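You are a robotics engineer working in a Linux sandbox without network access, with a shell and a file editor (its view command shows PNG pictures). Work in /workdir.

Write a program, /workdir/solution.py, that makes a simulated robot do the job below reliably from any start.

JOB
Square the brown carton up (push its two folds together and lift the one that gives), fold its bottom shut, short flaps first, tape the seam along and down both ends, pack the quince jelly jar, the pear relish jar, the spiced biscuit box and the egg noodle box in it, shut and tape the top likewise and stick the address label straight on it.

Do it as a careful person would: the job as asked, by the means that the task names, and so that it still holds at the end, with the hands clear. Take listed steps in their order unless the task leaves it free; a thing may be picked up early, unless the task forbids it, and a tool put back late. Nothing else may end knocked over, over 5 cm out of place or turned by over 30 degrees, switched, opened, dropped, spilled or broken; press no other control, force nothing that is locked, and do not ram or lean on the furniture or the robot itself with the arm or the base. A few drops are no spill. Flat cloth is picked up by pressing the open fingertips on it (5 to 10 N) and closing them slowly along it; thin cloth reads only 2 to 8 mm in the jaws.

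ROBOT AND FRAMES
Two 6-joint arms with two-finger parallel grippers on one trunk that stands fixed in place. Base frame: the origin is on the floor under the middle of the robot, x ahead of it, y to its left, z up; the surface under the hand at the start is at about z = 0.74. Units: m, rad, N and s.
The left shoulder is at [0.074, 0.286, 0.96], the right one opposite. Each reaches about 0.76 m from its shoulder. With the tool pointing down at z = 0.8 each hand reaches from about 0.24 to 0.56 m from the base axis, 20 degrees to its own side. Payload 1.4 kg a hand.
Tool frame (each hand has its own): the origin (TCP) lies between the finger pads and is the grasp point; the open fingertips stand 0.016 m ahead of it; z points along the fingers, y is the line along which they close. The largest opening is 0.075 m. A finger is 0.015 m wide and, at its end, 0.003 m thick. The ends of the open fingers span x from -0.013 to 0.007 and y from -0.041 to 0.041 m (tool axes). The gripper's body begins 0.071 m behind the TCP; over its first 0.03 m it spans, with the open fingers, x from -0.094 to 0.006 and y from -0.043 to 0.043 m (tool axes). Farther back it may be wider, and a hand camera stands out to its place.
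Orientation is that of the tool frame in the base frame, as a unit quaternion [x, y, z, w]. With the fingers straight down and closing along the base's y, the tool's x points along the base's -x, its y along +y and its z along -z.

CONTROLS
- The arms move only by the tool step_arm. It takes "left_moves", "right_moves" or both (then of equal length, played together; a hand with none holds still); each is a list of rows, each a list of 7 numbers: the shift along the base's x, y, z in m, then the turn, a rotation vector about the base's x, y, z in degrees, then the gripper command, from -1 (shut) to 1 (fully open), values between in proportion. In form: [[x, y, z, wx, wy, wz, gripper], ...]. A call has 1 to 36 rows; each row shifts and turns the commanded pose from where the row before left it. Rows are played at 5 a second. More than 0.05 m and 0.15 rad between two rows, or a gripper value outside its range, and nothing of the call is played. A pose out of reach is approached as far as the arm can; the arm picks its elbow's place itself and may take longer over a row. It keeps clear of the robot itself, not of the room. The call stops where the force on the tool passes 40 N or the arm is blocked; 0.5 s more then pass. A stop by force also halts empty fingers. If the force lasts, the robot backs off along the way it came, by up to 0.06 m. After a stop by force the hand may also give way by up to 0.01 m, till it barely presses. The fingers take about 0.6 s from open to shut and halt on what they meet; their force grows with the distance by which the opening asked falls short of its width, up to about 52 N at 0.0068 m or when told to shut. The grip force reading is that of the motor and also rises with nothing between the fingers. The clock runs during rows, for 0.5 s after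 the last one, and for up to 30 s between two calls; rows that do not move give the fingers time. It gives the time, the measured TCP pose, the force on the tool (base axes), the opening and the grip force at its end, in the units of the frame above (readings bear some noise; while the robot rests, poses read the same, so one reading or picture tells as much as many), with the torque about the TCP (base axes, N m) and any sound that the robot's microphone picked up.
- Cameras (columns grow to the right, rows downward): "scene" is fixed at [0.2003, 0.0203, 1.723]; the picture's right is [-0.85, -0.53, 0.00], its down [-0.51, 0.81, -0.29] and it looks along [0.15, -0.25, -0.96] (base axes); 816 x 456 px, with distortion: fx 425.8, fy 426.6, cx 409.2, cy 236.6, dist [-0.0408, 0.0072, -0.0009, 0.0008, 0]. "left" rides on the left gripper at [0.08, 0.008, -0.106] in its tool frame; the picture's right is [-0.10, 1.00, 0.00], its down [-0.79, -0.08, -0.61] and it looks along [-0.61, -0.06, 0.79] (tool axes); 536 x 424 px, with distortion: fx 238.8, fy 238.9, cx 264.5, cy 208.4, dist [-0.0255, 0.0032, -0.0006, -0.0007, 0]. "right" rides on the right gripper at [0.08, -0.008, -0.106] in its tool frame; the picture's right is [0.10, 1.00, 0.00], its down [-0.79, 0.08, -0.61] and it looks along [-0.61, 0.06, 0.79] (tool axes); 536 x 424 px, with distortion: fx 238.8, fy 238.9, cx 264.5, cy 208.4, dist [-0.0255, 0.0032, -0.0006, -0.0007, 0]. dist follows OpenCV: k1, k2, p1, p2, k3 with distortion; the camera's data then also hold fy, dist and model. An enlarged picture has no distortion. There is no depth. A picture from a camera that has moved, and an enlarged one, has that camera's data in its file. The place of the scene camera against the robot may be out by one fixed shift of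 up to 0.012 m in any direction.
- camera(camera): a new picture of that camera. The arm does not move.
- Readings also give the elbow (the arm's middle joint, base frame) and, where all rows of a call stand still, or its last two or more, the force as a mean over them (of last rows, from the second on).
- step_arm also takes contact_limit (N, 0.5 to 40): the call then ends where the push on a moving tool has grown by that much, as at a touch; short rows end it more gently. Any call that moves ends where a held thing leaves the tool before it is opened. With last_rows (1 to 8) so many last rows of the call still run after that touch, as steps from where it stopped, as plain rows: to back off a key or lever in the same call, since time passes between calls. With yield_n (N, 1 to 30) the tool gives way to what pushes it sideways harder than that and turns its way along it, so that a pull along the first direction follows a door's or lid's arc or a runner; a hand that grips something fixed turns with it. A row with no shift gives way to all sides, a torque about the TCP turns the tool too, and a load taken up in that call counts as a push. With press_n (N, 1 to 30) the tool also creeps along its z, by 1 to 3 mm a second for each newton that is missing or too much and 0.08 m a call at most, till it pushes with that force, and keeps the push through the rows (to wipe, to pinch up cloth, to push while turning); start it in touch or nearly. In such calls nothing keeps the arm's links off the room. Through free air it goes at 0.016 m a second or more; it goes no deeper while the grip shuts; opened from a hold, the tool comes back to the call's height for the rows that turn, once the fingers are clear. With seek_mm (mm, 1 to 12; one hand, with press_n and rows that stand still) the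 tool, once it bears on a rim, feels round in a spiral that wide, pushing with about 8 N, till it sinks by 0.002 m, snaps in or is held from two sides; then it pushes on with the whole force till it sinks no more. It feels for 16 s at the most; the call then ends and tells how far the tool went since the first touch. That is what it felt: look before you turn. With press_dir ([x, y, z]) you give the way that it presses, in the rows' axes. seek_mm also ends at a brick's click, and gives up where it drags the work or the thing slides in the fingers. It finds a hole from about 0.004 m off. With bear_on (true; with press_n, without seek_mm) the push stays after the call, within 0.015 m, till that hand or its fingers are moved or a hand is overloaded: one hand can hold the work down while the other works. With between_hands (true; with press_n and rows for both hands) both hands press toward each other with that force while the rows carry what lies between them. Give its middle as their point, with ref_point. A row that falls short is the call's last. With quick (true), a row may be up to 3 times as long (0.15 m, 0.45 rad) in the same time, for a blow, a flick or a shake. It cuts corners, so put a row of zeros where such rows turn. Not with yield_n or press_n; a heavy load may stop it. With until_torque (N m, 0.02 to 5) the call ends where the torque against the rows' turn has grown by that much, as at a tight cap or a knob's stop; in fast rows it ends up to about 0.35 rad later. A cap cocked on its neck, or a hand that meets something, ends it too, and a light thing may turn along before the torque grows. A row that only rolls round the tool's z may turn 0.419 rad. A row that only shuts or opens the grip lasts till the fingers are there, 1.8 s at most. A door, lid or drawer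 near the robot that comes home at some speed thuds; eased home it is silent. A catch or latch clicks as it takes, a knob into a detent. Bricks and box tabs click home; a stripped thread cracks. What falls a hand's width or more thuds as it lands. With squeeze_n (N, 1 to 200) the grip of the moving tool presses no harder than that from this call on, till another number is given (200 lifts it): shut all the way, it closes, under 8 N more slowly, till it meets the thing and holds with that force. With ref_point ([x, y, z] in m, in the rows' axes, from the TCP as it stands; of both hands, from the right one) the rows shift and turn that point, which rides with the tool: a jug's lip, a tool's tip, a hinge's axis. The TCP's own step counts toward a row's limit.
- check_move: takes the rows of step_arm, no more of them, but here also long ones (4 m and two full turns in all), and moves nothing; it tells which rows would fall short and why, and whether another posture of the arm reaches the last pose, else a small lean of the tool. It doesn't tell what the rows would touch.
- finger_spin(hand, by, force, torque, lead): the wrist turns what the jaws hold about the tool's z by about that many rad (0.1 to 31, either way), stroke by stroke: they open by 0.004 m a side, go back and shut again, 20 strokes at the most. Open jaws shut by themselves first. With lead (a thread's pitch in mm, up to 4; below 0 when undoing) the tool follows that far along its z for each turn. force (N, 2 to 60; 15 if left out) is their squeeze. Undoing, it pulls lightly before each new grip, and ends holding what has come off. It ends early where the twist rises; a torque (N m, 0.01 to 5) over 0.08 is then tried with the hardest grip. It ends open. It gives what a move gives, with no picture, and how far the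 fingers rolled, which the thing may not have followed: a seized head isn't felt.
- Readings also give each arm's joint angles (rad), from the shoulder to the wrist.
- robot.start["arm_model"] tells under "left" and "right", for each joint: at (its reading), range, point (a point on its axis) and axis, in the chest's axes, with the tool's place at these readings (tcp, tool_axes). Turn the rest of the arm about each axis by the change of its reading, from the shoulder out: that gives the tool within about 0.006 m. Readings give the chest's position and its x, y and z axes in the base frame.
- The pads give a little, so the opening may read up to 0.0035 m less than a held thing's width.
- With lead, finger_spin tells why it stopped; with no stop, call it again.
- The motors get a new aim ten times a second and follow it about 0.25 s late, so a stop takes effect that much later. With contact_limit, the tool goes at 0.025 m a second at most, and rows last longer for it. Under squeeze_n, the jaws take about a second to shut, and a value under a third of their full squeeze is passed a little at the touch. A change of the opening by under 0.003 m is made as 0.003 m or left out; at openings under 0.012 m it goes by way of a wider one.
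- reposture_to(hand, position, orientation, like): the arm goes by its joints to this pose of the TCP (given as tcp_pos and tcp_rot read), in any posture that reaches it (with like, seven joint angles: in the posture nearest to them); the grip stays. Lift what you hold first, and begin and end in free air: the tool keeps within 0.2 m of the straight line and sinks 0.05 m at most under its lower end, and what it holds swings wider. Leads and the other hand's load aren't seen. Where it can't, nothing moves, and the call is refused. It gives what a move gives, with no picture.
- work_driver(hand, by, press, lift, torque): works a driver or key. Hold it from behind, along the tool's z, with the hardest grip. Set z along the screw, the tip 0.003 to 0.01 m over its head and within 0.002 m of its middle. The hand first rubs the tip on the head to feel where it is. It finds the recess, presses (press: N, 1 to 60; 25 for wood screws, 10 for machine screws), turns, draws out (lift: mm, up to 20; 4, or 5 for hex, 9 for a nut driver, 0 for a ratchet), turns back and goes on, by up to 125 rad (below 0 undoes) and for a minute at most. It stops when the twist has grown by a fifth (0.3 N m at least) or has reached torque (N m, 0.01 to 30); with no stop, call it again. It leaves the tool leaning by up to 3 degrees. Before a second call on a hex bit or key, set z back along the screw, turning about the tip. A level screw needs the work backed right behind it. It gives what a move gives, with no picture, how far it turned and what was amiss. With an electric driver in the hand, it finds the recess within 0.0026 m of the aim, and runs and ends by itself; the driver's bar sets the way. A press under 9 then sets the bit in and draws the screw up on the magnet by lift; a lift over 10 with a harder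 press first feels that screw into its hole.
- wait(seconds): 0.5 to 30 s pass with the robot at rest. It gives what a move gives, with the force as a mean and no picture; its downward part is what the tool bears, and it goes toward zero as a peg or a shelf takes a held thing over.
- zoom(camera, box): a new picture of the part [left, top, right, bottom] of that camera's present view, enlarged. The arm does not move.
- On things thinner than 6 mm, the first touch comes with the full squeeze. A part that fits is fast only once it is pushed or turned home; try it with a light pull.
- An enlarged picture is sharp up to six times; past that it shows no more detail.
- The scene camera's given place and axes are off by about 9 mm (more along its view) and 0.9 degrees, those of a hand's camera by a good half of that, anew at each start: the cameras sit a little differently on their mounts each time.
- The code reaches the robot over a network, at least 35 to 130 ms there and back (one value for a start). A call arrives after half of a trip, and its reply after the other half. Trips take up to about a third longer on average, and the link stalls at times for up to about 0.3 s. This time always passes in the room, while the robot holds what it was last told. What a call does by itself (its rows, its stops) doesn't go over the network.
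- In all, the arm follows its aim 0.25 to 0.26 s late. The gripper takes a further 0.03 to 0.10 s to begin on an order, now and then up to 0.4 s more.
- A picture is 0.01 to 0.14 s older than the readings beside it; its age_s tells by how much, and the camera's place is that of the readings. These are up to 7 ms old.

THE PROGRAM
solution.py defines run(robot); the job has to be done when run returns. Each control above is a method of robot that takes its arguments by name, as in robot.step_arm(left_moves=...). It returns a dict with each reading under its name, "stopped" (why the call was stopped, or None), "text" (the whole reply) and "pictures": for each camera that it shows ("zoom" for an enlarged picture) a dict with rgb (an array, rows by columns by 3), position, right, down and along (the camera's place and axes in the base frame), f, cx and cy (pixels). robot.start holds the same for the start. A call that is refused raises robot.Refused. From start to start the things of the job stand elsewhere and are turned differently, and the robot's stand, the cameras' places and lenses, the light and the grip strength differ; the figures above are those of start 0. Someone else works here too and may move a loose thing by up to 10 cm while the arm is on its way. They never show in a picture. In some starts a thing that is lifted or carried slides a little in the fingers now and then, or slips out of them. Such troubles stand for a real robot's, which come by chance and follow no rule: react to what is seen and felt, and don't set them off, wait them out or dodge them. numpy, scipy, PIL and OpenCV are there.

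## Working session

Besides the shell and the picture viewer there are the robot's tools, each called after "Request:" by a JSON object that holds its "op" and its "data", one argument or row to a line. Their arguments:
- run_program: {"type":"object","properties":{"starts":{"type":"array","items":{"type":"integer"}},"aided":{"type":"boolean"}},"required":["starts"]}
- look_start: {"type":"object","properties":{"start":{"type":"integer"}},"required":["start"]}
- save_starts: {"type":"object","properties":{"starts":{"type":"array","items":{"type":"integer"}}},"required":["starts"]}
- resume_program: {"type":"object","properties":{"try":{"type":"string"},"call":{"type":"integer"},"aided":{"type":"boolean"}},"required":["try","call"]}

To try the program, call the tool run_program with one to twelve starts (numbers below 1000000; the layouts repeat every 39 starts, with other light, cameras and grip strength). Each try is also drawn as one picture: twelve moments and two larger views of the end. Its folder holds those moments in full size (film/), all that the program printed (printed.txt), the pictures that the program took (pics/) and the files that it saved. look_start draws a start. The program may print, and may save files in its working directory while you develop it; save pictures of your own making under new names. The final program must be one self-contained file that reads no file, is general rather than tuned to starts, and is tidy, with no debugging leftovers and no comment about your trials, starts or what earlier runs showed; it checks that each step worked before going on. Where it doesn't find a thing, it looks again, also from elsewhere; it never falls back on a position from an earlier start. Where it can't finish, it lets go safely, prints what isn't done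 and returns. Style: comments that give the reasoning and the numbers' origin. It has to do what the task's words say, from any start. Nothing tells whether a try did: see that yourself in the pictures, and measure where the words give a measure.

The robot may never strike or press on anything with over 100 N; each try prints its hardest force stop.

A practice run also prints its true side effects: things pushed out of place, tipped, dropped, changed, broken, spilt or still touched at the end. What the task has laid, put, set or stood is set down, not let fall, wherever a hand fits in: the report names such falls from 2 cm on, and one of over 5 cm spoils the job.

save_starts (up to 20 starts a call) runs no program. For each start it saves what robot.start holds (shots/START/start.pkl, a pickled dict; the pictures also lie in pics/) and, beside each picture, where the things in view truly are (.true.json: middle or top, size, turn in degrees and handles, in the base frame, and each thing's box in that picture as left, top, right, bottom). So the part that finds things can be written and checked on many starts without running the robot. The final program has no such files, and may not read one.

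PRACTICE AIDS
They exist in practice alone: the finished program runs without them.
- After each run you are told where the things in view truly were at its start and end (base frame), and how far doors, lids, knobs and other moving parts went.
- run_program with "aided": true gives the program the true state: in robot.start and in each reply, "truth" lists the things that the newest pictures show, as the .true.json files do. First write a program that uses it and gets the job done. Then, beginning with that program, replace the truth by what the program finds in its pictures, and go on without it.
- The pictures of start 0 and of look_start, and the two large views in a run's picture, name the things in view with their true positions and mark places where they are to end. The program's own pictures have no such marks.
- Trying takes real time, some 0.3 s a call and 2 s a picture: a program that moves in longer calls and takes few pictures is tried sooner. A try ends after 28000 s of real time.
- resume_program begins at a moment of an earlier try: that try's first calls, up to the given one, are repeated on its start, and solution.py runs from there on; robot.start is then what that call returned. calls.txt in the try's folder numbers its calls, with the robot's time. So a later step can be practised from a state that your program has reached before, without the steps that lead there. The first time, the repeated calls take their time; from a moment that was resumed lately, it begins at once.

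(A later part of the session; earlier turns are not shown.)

```bash
cd /workdir; cat src/a_math.py src/b_rig.py
```

```text
import copy
import math

import cv2
import numpy as np
from scipy.optimize import least_squares
from scipy.spatial.transform import Rotation

X, Y, Z = np.eye(3)
TABLE = 0.74
BOARD = TABLE + 0.008  # top of the two wooden boards


class Trouble(Exception):
    """A step cannot be done; the text says which."""


# ---------------------------------------------------------------- geometry

def vec(*values):
    return np.array(values, float)


def norm(v):
    return float(np.linalg.norm(v))


def unit(v):
    return np.asarray(v, float) / np.linalg.norm(v)


def cross(a, b):
    return np.array([a[1] * b[2] - a[2] * b[1], a[2] * b[0] - a[0] * b[2], a[0] * b[1] - a[1] * b[0]])


def turn(rotvec):
    return cv2.Rodrigues(np.asarray(rotvec, float))[0]


def rot(axis, degrees):
    return turn(unit(axis) * math.radians(degrees))


def rotvec(R):
    return Rotation.from_matrix(R).as_rotvec()


def cos(degrees):
    return math.cos(math.radians(degrees))


def sin(degrees):
    return math.sin(math.radians(degrees))


def heading(v):
    return math.degrees(math.atan2(v[1], v[0]))


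def wrap(degrees, period=360):
    return (degrees + period / 2) % period - period / 2


def axes(z, x=None, y=None):
    """Right-handed axes with this z, and x or y as near as can be to the given one."""
    z = unit(z)
    if x is None:
        x = cross(y, z)
    x = unit(x - z * np.dot(x, z))
    return np.column_stack([x, cross(z, x), z])


class Pose:
    """A frame: origin p and axes R. pose @ pose chains frames, pose @ points places points."""

    def __init__(self, p=(0, 0, 0), R=np.eye(3)):
        self.p, self.R = np.array(p, float), np.array(R, float)

    def __matmul__(self, other):
        if isinstance(other, Pose):
            return Pose(self.p + self.R @ other.p, self.R @ other.R)
        return self.p + np.asarray(other, float) @ self.R.T

    def __add__(self, shift):
        return Pose(self.p + shift, self.R)

    def __sub__(self, shift):
        return Pose(self.p - shift, self.R)

    def inv(self):
        return Pose(-self.p @ self.R, self.R.T)

    def toward(self, other, share):
        return Pose(self.p + share * (other.p - self.p), turn(share * rotvec(other.R @ self.R.T)) @ self.R)

    def turned(self, R, about):
        return Pose(about + R @ (self.p - about), R @ self.R)


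# ---------------------------------------------------------------- arm model
# Lengths and joint ranges are those of robot.start["arm_model"], whose third joint is fixed
# and left out here. side is +1 for the right arm and -1 for the left, its mirror image.

RANGE = np.array([[-2.583, 3.019], [-1.536, 2.059], [0.035, 3.054],
                  [-1.536, 1.536], [0.035, 3.107], [-2.059, 2.059]])
UPPER_ARM, FOREARM, WRIST = vec(0, 0, 0.264), vec(-0.06, 0, 0.245), vec(0, 0, 0.074)
HAND = vec(0.044, 0, 0.1664)  # from the fifth joint to the TCP, tool axes
TIP = vec(-0.003, 0, 0.016)  # middle of the fingers' ends, tool axes


def chain(side, q):
    """A point on each joint's axis, the axes, and the tool's pose."""
    R = turn(side * q[0] * Z)
    at = vec(0.06, -0.3 * side, 0.96)
    points, spins = [at], [side * Z]
    at = at + 0.02 * R[:, 0]
    for angle, link in zip(q[1:4], (UPPER_ARM, FOREARM, WRIST)):
        points.append(at)
        spins.append(R[:, 1])
        R = R @ turn(angle * Y)
        at = at + R @ link
    spins.append(side * R[:, 0])
    R = R @ turn(side * (q[4] - math.pi / 2) * X)
    spins.append(side * R[:, 2])
    R = R @ turn(side * q[5] * Z)
    return np.array(points + [at, at]), np.array(spins), Pose(at + R @ HAND, R)


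def forward(side, q):
    return chain(side, q)[2]


def inverse(side, pose):
    """The joint angles of a tool pose (elbow up), or None beyond the arm's length."""
    w = pose.p - pose.R @ HAND - vec(0.06, -0.3 * side, 0.96)
    azimuth = math.atan2(w[1], w[0])
    R = turn(-azimuth * Z) @ pose.R
    pitch = math.atan2(R[0, 2], R[2, 2])
    out = math.hypot(w[0], w[1]) - 0.02 - WRIST[2] * math.sin(pitch)
    up = w[2] - WRIST[2] * math.cos(pitch)
    a, b = UPPER_ARM[2], math.hypot(FOREARM[0], FOREARM[2])
    bend = (out * out + up * up - a * a - b * b) / (2 * a * b)
    if abs(bend) > 1:
        return None
    bend = math.acos(bend)
    q2 = math.atan2(out, up) - math.atan2(b * math.sin(bend), a + b * math.cos(bend))
    q3 = bend + math.atan2(-FOREARM[0], FOREARM[2])
    level = vec(math.cos(pitch), 0, -math.sin(pitch))
    return vec(side * azimuth, q2, q3, wrap(pitch - q2 - q3, 2 * math.pi),
               math.acos(min(1, max(-1, side * R[1, 2]))),
               side * math.atan2(cross(level, R[:, 0]) @ R[:, 2], level @ R[:, 0]))


def joint_torques(side, q, loads):
    """Torques at the joints of forces given as (point in tool axes, force in base axes)."""
    points, spins, tool = chain(side, q)
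    torques = np.zeros(6)
    for at, force in loads:
        torques += (spins * np.cross(tool @ at - points, force)).sum(1)
    return torques


def own_weight(side, q):
    """Torques of the arm's weight, from rough link masses (kg) at the links' middles."""
    points, spins, tool = chain(side, q)
    middles = [*(points[1:4] + points[2:5]) / 2, points[4], tool @ vec(-0.035, 0, -0.09)]
    torques = np.zeros(6)
    for last, (mass, at) in enumerate(zip((1.4, 1.0, 0.46, 0.35, 0.65), middles), 2):
        torques[:last] += (spins * np.cross(at - points, -9.81 * mass * Z)).sum(1)[:last]
    return torques


# ---------------------------------------------------------------- driving the arms
# Each joint is a spring between its aim and its reading, with dry friction. These figures
# follow from how far the readings trail the aims under known loads. Leading the aim by
# torque / stiffness makes a hand rest where it is wanted and push with a chosen force.

STIFFNESS = vec(80, 80, 80, 10, 10, 10)  # N m / rad
FRICTION = vec(0.35, 0.75, 0.55, 0.06, 0.065, 0.047)  # N m
FLEX = np.radians([0.05, 0.05, 0.08, 0.45, 0.45, 0.45])  # rad / N m, beyond what the motors read
PLAY = math.radians(0.26)  # slack of the first joint; weight takes up that of the others
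WIDEST = 0.075


class Arm:
    """One arm. Poses and joint angles are true ones unless their name says read or aim."""

    def __init__(self, name):
        self.name, self.side = name, 1 if name == "right" else -1
        self.offset = np.zeros(6)  # true minus read joint angles, found by calibrate()
        self.mount = None  # the hand camera in tool axes
        self.carried = []  # weight of what is held, as loads for joint_torques
        self.held = np.zeros((0, 4))  # its shape, as balls in tool axes
        self.lead, self.trim, self.slack = np.zeros(6), np.zeros(6), 0.0
        self.aim = self.goal = self.grip = None

    def take_reading(self, reply):
        self.read = np.delete(np.array(reply[self.name + "_joint angles"], float), 2)
        self.read_pose = Pose(reply[self.name + "_tcp_pos"],
                              Rotation.from_quat(reply[self.name + "_tcp_rot"]).as_matrix())
        self.width = reply[self.name + "_gripper_width"]

    def sag(self, q):
        weight = own_weight(self.side, q) + joint_torques(self.side, q, self.carried)
        return FLEX * weight + vec(self.slack, 0, 0, 0, 0, 0)

    @property
    def q(self):
        return self.read + self.offset + self.sag(self.read) - FLEX * self.strain()

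    @property
    def pose(self):
        return forward(self.side, self.q)

    @property
    def tip(self):
        return self.pose @ TIP

    @property
    def target(self):
        return forward(self.side, self.goal)

    def forget_aim(self):
        """After a stop the robot aims at where it stands."""
        self.aim = self.read_pose
        self.lead, self.trim, self.push = np.zeros(6), np.zeros(6), np.zeros(6)
        self.goal, self.force = self.q, None

    def room(self, q):
        """How far (rad) the nearest joint is from its end."""
        if q is None:
            return -9.0
        return min((q - self.offset - RANGE[:, 0]).min(), (RANGE[:, 1] - q + self.offset).min())

    def solve(self, pose):
        q = inverse(self.side, pose)
        if self.room(q) < -0.03:
            raise Trouble(f"the {self.name} hand cannot reach {np.round(pose.p, 2)}")
        return q

    def line(self, *poses, step=0.025, rows=1):
        """Joint angles, one set a row, along straight lines through the poses."""
        path, start = [], self.target
        for end in poses:
            count = math.ceil(max(rows, norm(end.p - start.p) / step, norm(rotvec(end.R @ start.R.T)) / (4 * step)))
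            path += [self.solve(start.toward(end, k / count)) for k in range(1, count + 1)]
            start = end
        return path

    def aim_for(self, q, push):
        """The aim that brings the joints to q while they exert the torques push."""
        moved = q - self.goal
        self.lead = np.clip(self.lead + 8 * moved, -FRICTION / STIFFNESS, FRICTION / STIFFNESS)
        self.slack = float(np.clip(self.slack - moved[0], -PLAY, PLAY))
        self.trim *= np.exp(-np.abs(moved) / 0.15)  # what held in one posture fades in the next
        self.goal, self.push = q, push
        torques = push - joint_torques(self.side, q, self.carried)
        aim = q - self.offset - self.sag(q) + torques / STIFFNESS + FLEX * push + self.lead + self.trim
        aim = np.clip(aim, RANGE[:, 0] + 0.004, RANGE[:, 1] - 0.004)
        aim[2] = max(aim[2], 0.27)  # short of the stretched elbow, where two postures meet
        return forward(self.side, aim)

    def correct(self):
        """A joint that fell short gets more of a lead; one that overshot is led back."""
        error = self.goal - self.q
        error[np.abs(error) < 0.0006] = 0
        self.trim = np.clip(self.trim + error * (error * self.lead > 0), -0.04, 0.04)
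        self.lead = np.where(error == 0, self.lead, np.sign(error) * FRICTION / STIFFNESS)

    def strain(self):
        """Torques that the joints exert on what the hand touches, from how far they trail."""
        aimed = inverse(self.side, self.aim)
        trail = np.zeros(6) if aimed is None else aimed - self.read - self.lead - self.trim
        return trail * STIFFNESS + joint_torques(self.side, self.read, self.carried)

    def felt(self, at=TIP):
        """The force that the hand exerts at a point given in tool axes."""
        points, spins, tool = chain(self.side, self.q)
        levers = np.cross(spins, tool @ at - points)
        return np.linalg.lstsq(levers / FRICTION[:, None], self.strain() / FRICTION, rcond=None)[0]


class Rig:
    """The robot: plays paths of true joint angles and takes pictures with true camera poses."""

    def __init__(self, robot):
        self.robot = robot
        self.left, self.right = self.arms = Arm("left"), Arm("right")
        for arm in self.arms:
            arm.take_reading(robot.start)
            arm.forget_aim()
            arm.grip = WIDEST
            arm.mount = arm.read_pose.inv() @ View(robot.start["pictures"][arm.name]).pose
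        self.scene = View(robot.start["pictures"]["scene"]).pose
        self.scene_error = Pose()

    def play(self, paths, forces=None, grips=None, **options):
        """Play {arm: path} together; False if the robot stopped on the way.

        forces maps an arm to the (point in tool axes, force) that it exerts at the path's end,
        or to a list of these, one a row. grips maps an arm to its opening (m) at the end."""
        count = max(map(len, paths.values()))
        tracks = {}
        for arm, path in paths.items():
            force, push0, grip0 = (forces or {}).get(arm), arm.push, arm.grip
            arm.grip = (grips or {}).get(arm, grip0)
            tracks[arm] = [(arm.aim, grip0)]
            for k in range(count):
                q, share = path[min(k, len(path) - 1)], (k + 1) / count
                if isinstance(force, list):
                    push = joint_torques(arm.side, q, [force[min(k, len(force) - 1)]])
                else:
                    push = (1 - share) * push0 + share * joint_torques(arm.side, q, [force] if force else [])
                tracks[arm].append((arm.aim_for(q, push), grip0 + share * (arm.grip - grip0)))
            arm.aim, arm.force = tracks[arm][-1][0], force[-1] if isinstance(force, list) else force
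        rows = {arm: [] for arm in paths}
        for k in range(count):
            steps = {arm: (t[k + 1][0].p - t[k][0].p, rotvec(t[k + 1][0].R @ t[k][0].R.T))
                     for arm, t in tracks.items()}
            # A row may be 0.05 m and 0.15 rad long at the most.
            parts = max(1 + int(max(norm(shift) / 0.048, norm(spin) / 0.145)) for shift, spin in steps.values())
            for arm, (shift, spin) in steps.items():
                grip = min(1.0, max(-1.0, 2 * tracks[arm][k + 1][1] / WIDEST - 1))
                rows[arm] += [[*(shift / parts).tolist(), *np.degrees(spin / parts).tolist(), float(grip)]] * parts
        for first in range(0, len(next(iter(rows.values()))), 36):
            moves = {arm.name + "_moves": r[first:first + 36] for arm, r in rows.items()}
            reply = self.reply = self.robot.step_arm(**moves, **options)
            for arm in self.arms:
                arm.take_reading(reply)
            if reply["stopped"] or "out of reach" in reply["text"]:
                for arm in self.arms if reply["stopped"] else paths:
                    arm.forget_aim()
                return False
        return True

    def move(self, arm, *poses, force=None, grip=None, step=0.025, rows=1, **options):
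        """Straight lines of one hand; force is exerted at the fingertips."""
        return self.play({arm: arm.line(*poses, step=step, rows=rows)},
                         None if force is None else {arm: (TIP, force)},
                         None if grip is None else {arm: grip}, **options)

    def settle(self, *arms, within=0.0012):
        """Work off what friction or a springy load has left between the goal and the hand."""
        for _ in range(3):
            off = [arm for arm in arms if norm(arm.pose.p - arm.target.p) > within]
            if not off:
                return
            for arm in off:
                arm.correct()
            self.play({arm: [arm.goal] * 2 for arm in off}, {arm: arm.force for arm in off})

    def look(self, arm=None, box=None):
        """A picture by a hand's camera or, with no arm, the scene's; enlarged if box is given."""
        name = arm.name if arm else "scene"
        if box is None:
            reply = self.robot.camera(camera=name)
        else:
            reply, name = self.robot.zoom(camera=name, box=[int(round(b)) for b in box]), "zoom"
        view = View(reply["pictures"][name], arm)
        if arm:
            view.pose = arm.pose @ arm.mount
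        else:
            view.pose = self.scene_error @ view.pose
        return view


def joint_line(side, start, end, step=0.035):
    """Joint angles, one set a row, on the straight way in joint space; eased at both ends."""
    probes = [forward(side, start + (end - start) * k / 8) for k in range(9)]
    length = sum(max(norm(a.p - b.p), norm(rotvec(a.R @ b.R.T)) / 3.6) for a, b in zip(probes, probes[1:]))
    count = math.ceil(length / step) + 2
    speeds = np.minimum(1, np.minimum(np.arange(count) + 1, count - np.arange(count)) / 2.5)
    return [start + (end - start) * share for share in np.cumsum(speeds) / speeds.sum()]


# ---------------------------------------------------------------- pictures

class View:
    """A picture with its camera's pose (x right, y down, z along) and lens."""

    def __init__(self, picture, arm=None):
        self.rgb, self.arm = np.ascontiguousarray(picture["rgb"]), arm
        U, _, W = np.linalg.svd(np.column_stack([picture["right"], picture["down"], picture["along"]]))
        self.pose = Pose(picture["position"], U @ W)
        self.f = picture["f"]
        self.K = np.array([[self.f, 0, picture["cx"]], [0, picture.get("fy", self.f), picture["cy"]], [0, 0, 1]])
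        self.dist = np.array(picture.get("dist", np.zeros(5)), float)
        self.size = self.rgb.shape[1::-1]
        self.blockers = np.zeros((0, 4))  # balls round the arms, which may hide things
        if arm:
            self.q, self.width = arm.q - arm.offset, arm.width

    def project(self, points):
        """Pixels of base-frame points; far outside the picture for points that it cannot show."""
        c = (np.asarray(points, float) - self.pose.p) @ self.pose.R
        x, y = c[..., 0] / np.maximum(c[..., 2], 1e-3), c[..., 1] / np.maximum(c[..., 2], 1e-3)
        k1, k2, p1, p2, k3 = self.dist
        r2 = np.minimum(x * x + y * y, 3.0)  # the lens model holds within the field of view only
        radial = 1 + r2 * (k1 + r2 * (k2 + r2 * k3))
        xc, yc = np.clip(x, -2, 2), np.clip(y, -2, 2)
        u = x * radial + 2 * p1 * xc * yc + p2 * (r2 + 2 * xc * xc)
        v = y * radial + 2 * p2 * xc * yc + p1 * (r2 + 2 * yc * yc)
        return np.stack([self.K[0, 0] * u + self.K[0, 2], self.K[1, 1] * v + self.K[1, 2]], -1)

    def sight(self, pixels):
        """Lines of sight through pixels in the camera's axes, with z = 1."""
        flat = cv2.undistortPoints(np.asarray(pixels, float).reshape(-1, 1, 2), self.K, self.dist).reshape(-1, 2)
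        return np.column_stack([flat, np.ones(len(flat))])

    def on_level(self, pixels, z):
        rays = self.sight(pixels) @ self.pose.R.T
        return self.pose.p + rays * ((z - self.pose.p[2]) / rays[:, 2])[:, None]
```

```bash
cd /workdir; cat src/c_calib.py src/d_space.py
```

```text
# ---------------------------------------------------------------- calibration
# The joints' zeros are out by a few degrees, which puts a hand some 2 cm off. Pictures of the
# table from a few postures of each arm pin them down, and the three cameras' mounts as well.

# Outline of the open gripper in its own camera's picture, with a margin.
OWN_GRIPPER = np.array([[200, 155], [45, 285], [40, 350], [100, 424], [450, 424], [495, 335], [455, 265],
                        [340, 150], [305, 175], [305, 295], [225, 295], [235, 175]])


def features(view):
    """Lines of sight, RootSIFT descriptors and colours of a picture's features."""
    grey = cv2.cvtColor(view.rgb, cv2.COLOR_RGB2GRAY)
    grey = (255 * (grey / 255) ** 0.7).astype(np.uint8)  # lifts the faint pattern of the table
    mask = np.full(grey.shape, 255, np.uint8)
    if view.arm:
        cv2.fillPoly(mask, [OWN_GRIPPER], 0)
    sift = cv2.SIFT_create(2500, contrastThreshold=0.01, enable_precise_upscale=True)
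    keys, words = sift.detectAndCompute(grey, mask)
    pixels = np.array([k.pt for k in keys])
    column, row = pixels.astype(int).T
    return view.sight(pixels), np.sqrt(words / words.sum(1, keepdims=True)), cv2.blur(view.rgb, (5, 5))[row, column]


def pair_up(words_a, words_b):
    """Indices of features that are each other's clearly best match."""
    alike = words_a @ words_b.T
    best = alike.argmax(1)
    second, first = np.sqrt(np.maximum(2 - 2 * np.partition(alike, -2, axis=1)[:, -2:], 0)).T
    good = (first < 0.8 * second) & (alike.argmax(0)[best] == np.arange(len(best)))
    return np.nonzero(good)[0], best[good]


class Survey:
    """Bundle adjustment of the views.

    Unknowns: for each arm 6 joint offsets and the shift and turn of its camera (12 each), the
    shift and turn of the scene camera (6), and 6 small joint errors for each view."""

    def __init__(self, views):
        self.views = views
        self.given = [view.pose for view in views]
        self.x = np.zeros(30 + 6 * len(views))
        # Spreads: from the stated errors of joints and mounts, and the joints' play.
        arm = [0.04] * 6 + [0.003] * 3 + [0.005] * 3
        self.spread = np.array(arm * 2 + [0.008] * 3 + [0.012] * 3 + [0.002] * 6 * len(views))
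        self.sights, words, self.colours = zip(*map(features, views))
        pairs = [(i, j, *pair_up(words[i], words[j])) for i in range(len(views)) for j in range(i)]
        self.matches = np.array([(i, a, j, b) for i, j, As, Bs in pairs if len(As) >= 10 for a, b in zip(As, Bs)])

    def cameras(self, x):
        """Camera places, axes, and the derivatives of their shifts and turns by x."""
        places, frames, slopes = [], [], np.zeros((len(self.views), 6, len(x)))
        for k, view in enumerate(self.views):
            if view.arm:
                at, own = 6 + 6 * view.arm.side, 30 + 6 * k
                points, spins, tool = chain(view.arm.side, view.q + x[at:at + 6] + x[own:own + 6])
                pose = tool @ self.shifted(view.arm.mount, x[at + 6:at + 12])
                joints = np.hstack([np.cross(spins, pose.p - points), spins]).T
                slopes[k, :, at:at + 6] = slopes[k, :, own:own + 6] = joints
                slopes[k, :, at + 6:at + 12] = np.kron(np.eye(2), tool.R)
            else:
                pose = self.shifted(self.given[k], x[24:30])
                slopes[k, :, 24:30] = np.eye(6)
            places.append(pose.p)
            frames.append(pose.R)
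        return np.array(places), np.array(frames), slopes

    @staticmethod
    def shifted(pose, by):
        return Pose(pose.p + by[:3], turn(by[3:]) @ pose.R)

    def rough(self):
        """Fit the joint offsets so that matched lines of sight meet; keep the matches that do."""
        i, a, j, b = self.matches.T
        sight_a, sight_b = (np.array([unit(self.sights[v][k]) for v, k in zip(vs, ks)]) for vs, ks in ((i, a), (j, b)))
        free = np.r_[0:6, 12:18]

        def misses(offsets):
            self.x[free] = offsets
            places, frames, _ = self.cameras(self.x)
            ray_a, ray_b = np.einsum("nij,nj->ni", frames[i], sight_a), np.einsum("nij,nj->ni", frames[j], sight_b)
            base = places[j] - places[i]
            side_a, side_b = np.cross(base, ray_a), np.cross(base, ray_b)
            return 240 * (side_a * ray_b).sum(1) / np.sqrt((side_a ** 2 + side_b ** 2).sum(1) + 1e-9)

        offsets = np.zeros(12)
        for pixels in (15, 6, 3):
            offsets = least_squares(lambda o: np.r_[misses(o), o / 0.03], offsets, loss="cauchy", f_scale=pixels).x
        self.matches = self.matches[np.abs(misses(offsets)) < 7]

    def tracks(self):
        """Groups of (view, feature) that show one and the same point."""
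        group = {}
        for i, a, j, b in self.matches.tolist():
            one, other = group.setdefault((i, a), [(i, a)]), group.setdefault((j, b), [(j, b)])
            if not {v for v, _ in one} & {v for v, _ in other}:
                one += other
                group.update((seen, one) for seen in other)
        return [t for t in {id(t): t for t in group.values()}.values() if len(t) >= 3]

    def adjust(self):
        """Gauss-Newton on the pixel errors; returns how many features fit in each view."""
        tracks = self.tracks()
        view, point = np.array([(v, n) for n, t in enumerate(tracks) for v, _ in t]).T
        sight = np.array([self.sights[v][k] for t in tracks for v, k in t])
        focal = np.array([v.f for v in self.views])[view]
        # Points on the green table, or on the tan boards and flat carton, have a known height.
        red, green, _ = np.array([np.mean([self.colours[v][k] for v, k in t], 0) for t in tracks]).T
        level = np.where(red > 1.15 * green, BOARD + 0.0015, TABLE)
        level_spread = np.where(red > 1.15 * green, 0.003, 0.002)

        def summed(values):
            total = np.zeros((len(tracks),) + values.shape[1:])
            np.add.at(total, point, values)
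            return total

        places, frames, _ = self.cameras(self.x)
        rays = np.einsum("nij,nj->ni", frames[view], sight / np.linalg.norm(sight, axis=1)[:, None])
        across = np.eye(3) - rays[:, :, None] * rays[:, None, :]
        P = np.linalg.solve(summed(across) + 1e-9 * np.eye(3), summed(across @ places[view][:, :, None]))[..., 0]
        for pixels in (8, 8, 5, 5, 3, 3, 2, 2, 1.5, 1, 1, 1, 0.7, 0.7, 0.7, 0.7):
            places, frames, slopes = self.cameras(self.x)
            away = P[point] - places[view]
            c = np.einsum("nji,nj->ni", frames[view], away)
            error = (c[:, :2] / c[:, 2:] - sight[:, :2]) * focal[:, None]
            size = np.linalg.norm(error, axis=1)
            weight = (c[:, 2] > 0.05) / (1 + (size / pixels) ** 2) / 0.4 ** 2  # features are good to 0.4 px
            lens = np.concatenate([np.broadcast_to(np.eye(2), (len(c), 2, 2)), -(c[:, :2] / c[:, 2:])[..., None]], 2)
            by_point = lens @ frames[view].transpose(0, 2, 1) * (focal / c[:, 2])[:, None, None]
            by_camera = np.concatenate([-by_point, np.cross(by_point, away[:, None])], 2)
            H_point = summed(np.einsum("n,nai,naj->nij", weight, by_point, by_point)) + 10 * np.eye(3)
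            g_point = summed(np.einsum("n,nai,na->ni", weight, by_point, error))
            if pixels <= 1:
                height = P[:, 2] - level
                flat = (np.abs(height) < 0.012) & (P[:, 0] > 0.22) & (P[:, 0] < 0.9) & (np.abs(P[:, 1]) < 0.8)
                pull = flat / (level_spread ** 2 + height ** 2)
                H_point[:, 2, 2] += pull
                g_point[:, 2] += pull * height
            by_x = np.einsum("nai,nij->naj", by_camera, slopes[view]) * np.sqrt(weight)[:, None, None]
            mixed = summed(np.einsum("nai,naj->nij", by_point * np.sqrt(weight)[:, None, None], by_x))
            solved = np.linalg.solve(H_point, mixed)
            by_x = by_x.reshape(-1, len(self.x))
            H = by_x.T @ by_x - np.tensordot(mixed, solved, ((0, 1), (0, 1))) + np.diag(self.spread ** -2)
            g = (by_x.T @ (error * np.sqrt(weight)[:, None]).ravel() - np.einsum("tij,ti->j", solved, g_point)
                 + self.x / self.spread ** 2)
            step = -np.linalg.solve(H, g)
            P -= np.linalg.solve(H_point, g_point[..., None])[..., 0] + solved @ step
            self.x += step
        self.doubt = np.linalg.inv(H)
        self.points = P[summed(size < 1) >= 3]
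        return np.bincount(view[size < 1], minlength=len(self.views))

    def apply(self, rig):
        places, frames, _ = self.cameras(self.x)
        for view, given, place, frame in zip(self.views, self.given, places, frames):
            view.pose = Pose(place, frame)
            if not view.arm:
                rig.scene_error = view.pose @ given.inv()
        for arm in rig.arms:
            at = 6 + 6 * arm.side
            arm.offset, arm.mount = self.x[at:at + 6].copy(), self.shifted(arm.mount, self.x[at + 6:at + 12])
            arm.goal = arm.goal + arm.offset


# Postures (degrees) for the survey, the same for both arms: every joint takes a wide range of
# angles, the table stays in view, and the hand keeps 0.09 m above the tallest thing on it.
SURVEY = np.radians([[-25, -20, 120, 60, 60, -80], [30, 35, 75, 80, 115, -65], [55, 25, 105, 75, 135, -100],
                     [60, 0, 135, 10, 135, -55], [55, 45, 50, 80, 120, 35], [30, 15, 90, 80, 110, 90],
                     [-10, 5, 130, 15, 35, 85], [-35, 25, 105, 80, 50, 70]])
PARKED = np.radians([-55, -10, 100, 75, 90, 0])  # out to the side, clear of the work and of the scene camera


def calibrate(rig):
    """Find the joint offsets and camera mounts; returns the views with their true poses."""
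    rig.play({arm: joint_line(arm.side, arm.goal, PARKED) for arm in rig.arms})
    views = [rig.look()]
    for arm in rig.arms:
        for q in SURVEY:
            rig.play({arm: joint_line(arm.side, arm.goal, q, step=0.04) + [q]})
            views.append(rig.look(arm))
        rig.play({arm: joint_line(arm.side, arm.goal, PARKED)})
    survey = Survey(views)
    survey.rough()
    fitting = survey.adjust()
    print("calibration:", fitting, np.degrees(survey.x[:6]).round(2), np.degrees(survey.x[12:18]).round(2))
    survey.apply(rig)
    rig.landmarks = survey.points
    return views


# ---------------------------------------------------------------- keeping clear
# The arms are covered with balls (rows of x, y, z, radius) and the room with boxes.

class Box:
    """A block, as an obstacle and as a part of what the cameras look for; paint is its colour."""

    def __init__(self, pose, size, paint=None):
        self.pose, self.half, self.paint = pose, np.asarray(size, float) / 2, paint

    def beyond(self, points):
        return np.abs(points) - self.half

    def gaps(self, balls):
        beyond = self.beyond((balls[:, :3] - self.pose.p) @ self.pose.R)
        return np.linalg.norm(np.maximum(beyond, 0), axis=1) + np.minimum(beyond.max(1), 0) - balls[:, 3]

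    def corners(self):
        return self.pose @ (self.half * [[x, y, z] for x in (-1, 1) for y in (-1, 1) for z in (-1, 1)])

    def edges(self, eye, spacing):
        """Points on the edges, as shares of the half sizes, and the edges' directions."""
        points, along = [], []
        for k in range(3):
            count = int(2 * self.half[k] / spacing)
            for a, b in ((1, 1), (1, -1), (-1, 1), (-1, -1)):
                points += [np.roll([(2 * i + 1) / count - 1, a, b], k) for i in range(count)]
                along += [self.pose.R[:, k]] * count
        return np.array(points), np.array(along)

    def spans(self, eye, rays):
        """Where rays enter and leave each pair of faces, and the normals where they enter."""
        sign = np.copysign(1, rays)
        normals = -sign[:, :, None] * np.eye(3)
        return (-sign * self.half - eye) / (rays + 1e-12), (sign * self.half - eye) / (rays + 1e-12), normals

    def cast(self, eye, rays):
        """How far unit rays go till they meet it (9 m if they do not), and its normal there."""
        enter, leave, normals = self.spans(self.pose.inv() @ eye, rays @ self.pose.R)
        depth = enter.max(1)
        return (np.where((depth < leave.min(1)) & (depth > 0), depth, 9),
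                normals[np.arange(len(rays)), enter.argmax(1)] @ self.pose.R.T)


class Can(Box):
    """A cylinder about its z axis."""

    def __init__(self, pose, radius, height, paint=None):
        super().__init__(pose, (2 * radius, 2 * radius, height), paint)

    def beyond(self, points):
        return np.column_stack([np.hypot(points[:, 0], points[:, 1]), np.abs(points[:, 2])]) - self.half[1:]

    def edges(self, eye, spacing):
        eye = self.pose.inv() @ eye
        graze = math.acos(min(1, self.half[0] / math.hypot(eye[0], eye[1])))
        count = int(2 * self.half[2] / spacing)
        rims = [(a, z, 0) for z in (-1, 1) for a in np.arange(0, 2 * math.pi, spacing / self.half[0])]
        sides = [(math.atan2(eye[1], eye[0]) + a, (2 * i + 1) / count - 1, 1)
                 for a in (-graze, graze) for i in range(count)]
        angle, z, upright = np.array(rims + sides).T
        along = np.column_stack([-np.sin(angle) * (1 - upright), np.cos(angle) * (1 - upright), upright])
        return np.column_stack([np.cos(angle), np.sin(angle), z]), along @ self.pose.R.T

    def spans(self, eye, rays):
        enter, leave, normals = super().spans(eye, rays)
        flat = (rays[:, :2] ** 2).sum(1) + 1e-12
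        middle = -rays[:, :2] @ eye[:2] / flat
        square = middle ** 2 - (eye[:2] @ eye[:2] - self.half[0] ** 2) / flat
        half = np.copysign(np.sqrt(np.abs(square)), square)
        enter[:, :2], leave[:, :2] = (middle - half)[:, None], (middle + half)[:, None]
        normals[:, 0] = (eye + enter[:, :1] * rays) * (1, 1, 0) / self.half[0]
        return enter, leave, normals


TABLE_TOP = Box(Pose((0.7, 0, TABLE - 0.05)), (1.05, 3, 0.1))
CHEST = Box(Pose((0, 0, 0.85)), (0.27, 0.8, 0.14))


def string_of(start, end, radius, count):
    return np.column_stack([np.linspace(start, end, count), np.full(count, radius)])


def placed(pose, balls):
    return np.column_stack([pose @ balls[:, :3], balls[:, 3]])


# A finger is a flat triangle, straight along x = 0.006: its z, how far it spans toward -x, and
# half its thickness. The inner face is at y = 0.
FINGER = np.vstack([string_of((0.006 - half, half, z), (half - span, half, z), half, 2 + int(span / 0.018))
                    for z, span, half in ((0.0145, 0.008, 0.0015), (0.007, 0.014, 0.002), (0, 0.02, 0.0025),
                                          (-0.01, 0.029, 0.004), (-0.02, 0.038, 0.005), (-0.03, 0.049, 0.007),
                                          (-0.042, 0.062, 0.009), (-0.063, 0.096, 0.0125))])
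PALM = np.vstack([string_of((-0.082, y, -0.085), (-0.008, y, -0.085), 0.016, 5) for y in (-0.03, 0, 0.03)]
                 + [string_of((-0.044, 0, -0.11), (-0.044, 0, -0.14), 0.032, 2), [[-0.083, 0, -0.103, 0.017]],
                    string_of((0, 0, -0.125), (0.06, 0, -0.125), 0.011, 4), [[0.085, 0, -0.12, 0.021]]])


def hand_balls(width):
    finger = FINGER + (0, width / 2, 0, 0)
    return np.vstack([finger, finger * (1, -1, 1, 1), PALM])


def arm_balls(arm, q, width=None):
    """Balls round the hand, what it holds, the wrist and the forearm; and round the upper arm."""
    points, spins, tool = chain(arm.side, q)
    hand = placed(tool, np.vstack([hand_balls(arm.grip if width is None else width), arm.held]))
    wrist = string_of(points[4] - 0.03 * spins[4], points[4] + 0.03 * spins[4], 0.036, 3)
    return (np.vstack([hand, wrist, string_of(points[3], points[2], 0.05, 6)]),
            string_of(points[1], points[2], 0.05, 6))


def ball_gap(these, those):
    return (np.linalg.norm(these[:, None, :3] - those[:, :3], axis=2) - these[:, 3:] - those[:, 3]).min()


def clearance(arm, q, boxes, others=None, width=None):
    """The least gap between the arm and the boxes, its own upper arm and the balls others."""
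    balls, upper = arm_balls(arm, q, width)
    gaps = [box.gaps(balls).min() for box in boxes] + [ball_gap(balls[:-6], upper) + 0.02]
    if others is not None:
        near = others[np.linalg.norm(others[:, :3] - balls[0, :3], axis=1) < 0.6]
        gaps += [ball_gap(balls, near) - 0.01] if len(near) else []
    return min(gaps)


def find_way(arm, start, end, boxes, others):
    """Joint-space corners of a free way from start to end (RRT-Connect, then shortened).

    It keeps 0.03 m off everything, less only as it nears an end that is itself closer."""
    reach = vec(0.45, 0.4, 0.35, 0.22, 0.18, 0.1 + 0.15 * bool(len(arm.held)))  # m of travel per rad
    ends = [(q, clearance(arm, q, boxes, others) - 0.003) for q in (start, end)]

    def free(q):
        wanted = min([0.03] + [gap + 0.15 * norm((q - at) * reach) for at, gap in ends])
        return clearance(arm, q, boxes, others) >= wanted

    def open_between(a, b):
        count = 1 + int(norm((b - a) * reach) / 0.015)
        return all(free(a + (b - a) * k / count) for k in sorted(range(1, count + 1), key=lambda k: -(k & -k)))

    if open_between(start, end):
        return [start, end]
    chance = np.random.default_rng(0)
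    trees = [[[start]], [[end]]]
    for attempt in range(1500):
        mine, theirs = trees[attempt % 2], trees[1 - attempt % 2]
        aim = start + (end - start) * chance.random() + chance.normal(size=6) * chance.uniform(0.03, 0.2) / reach
        aim = np.clip(aim, RANGE[:, 0] + arm.offset + (0, 0, 0.4, 0, 0, 0), RANGE[:, 1] + arm.offset)
        branch = min(mine, key=lambda b: norm((b[-1] - aim) * reach))
        new = branch[-1] + (aim - branch[-1]) * min(1, 0.12 / norm((aim - branch[-1]) * reach))
        if not open_between(branch[-1], new):
            continue
        mine.append(branch + [new])
        meeting = min(theirs, key=lambda b: norm((b[-1] - new) * reach))
        if open_between(new, meeting[-1]):
            way = (mine[-1] + meeting[::-1])[::-1 if attempt % 2 else 1]
            short = [0]
            while short[-1] < len(way) - 1:
                short.append(next((k for k in range(len(way) - 1, short[-1] + 1, -1)
                                   if open_between(way[short[-1]], way[k])), short[-1] + 1))
            return [way[k] for k in short]
    raise Trouble(f"the {arm.name} arm finds no free way")


def travel(rig, arm, goal, boxes, grip=None, step=0.035):
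    """Take a hand through free air to a pose or to joint angles; grip is set on the way."""
    end = arm.solve(goal) if isinstance(goal, Pose) else goal
    other = rig.left if arm is rig.right else rig.right
    grip0, arm.grip = arm.grip, max(arm.grip, grip or 0)
    way = find_way(arm, arm.goal, end, [TABLE_TOP, CHEST, *boxes], np.vstack(arm_balls(other, other.goal)))
    arm.grip = grip0
    path = [q for a, b in zip(way, way[1:]) for q in joint_line(arm.side, a, b, step) + [b]]
    if not rig.play({arm: path}, grips=None if grip is None else {arm: grip}):
        raise Trouble(f"the {arm.name} arm was stopped on its way")
```

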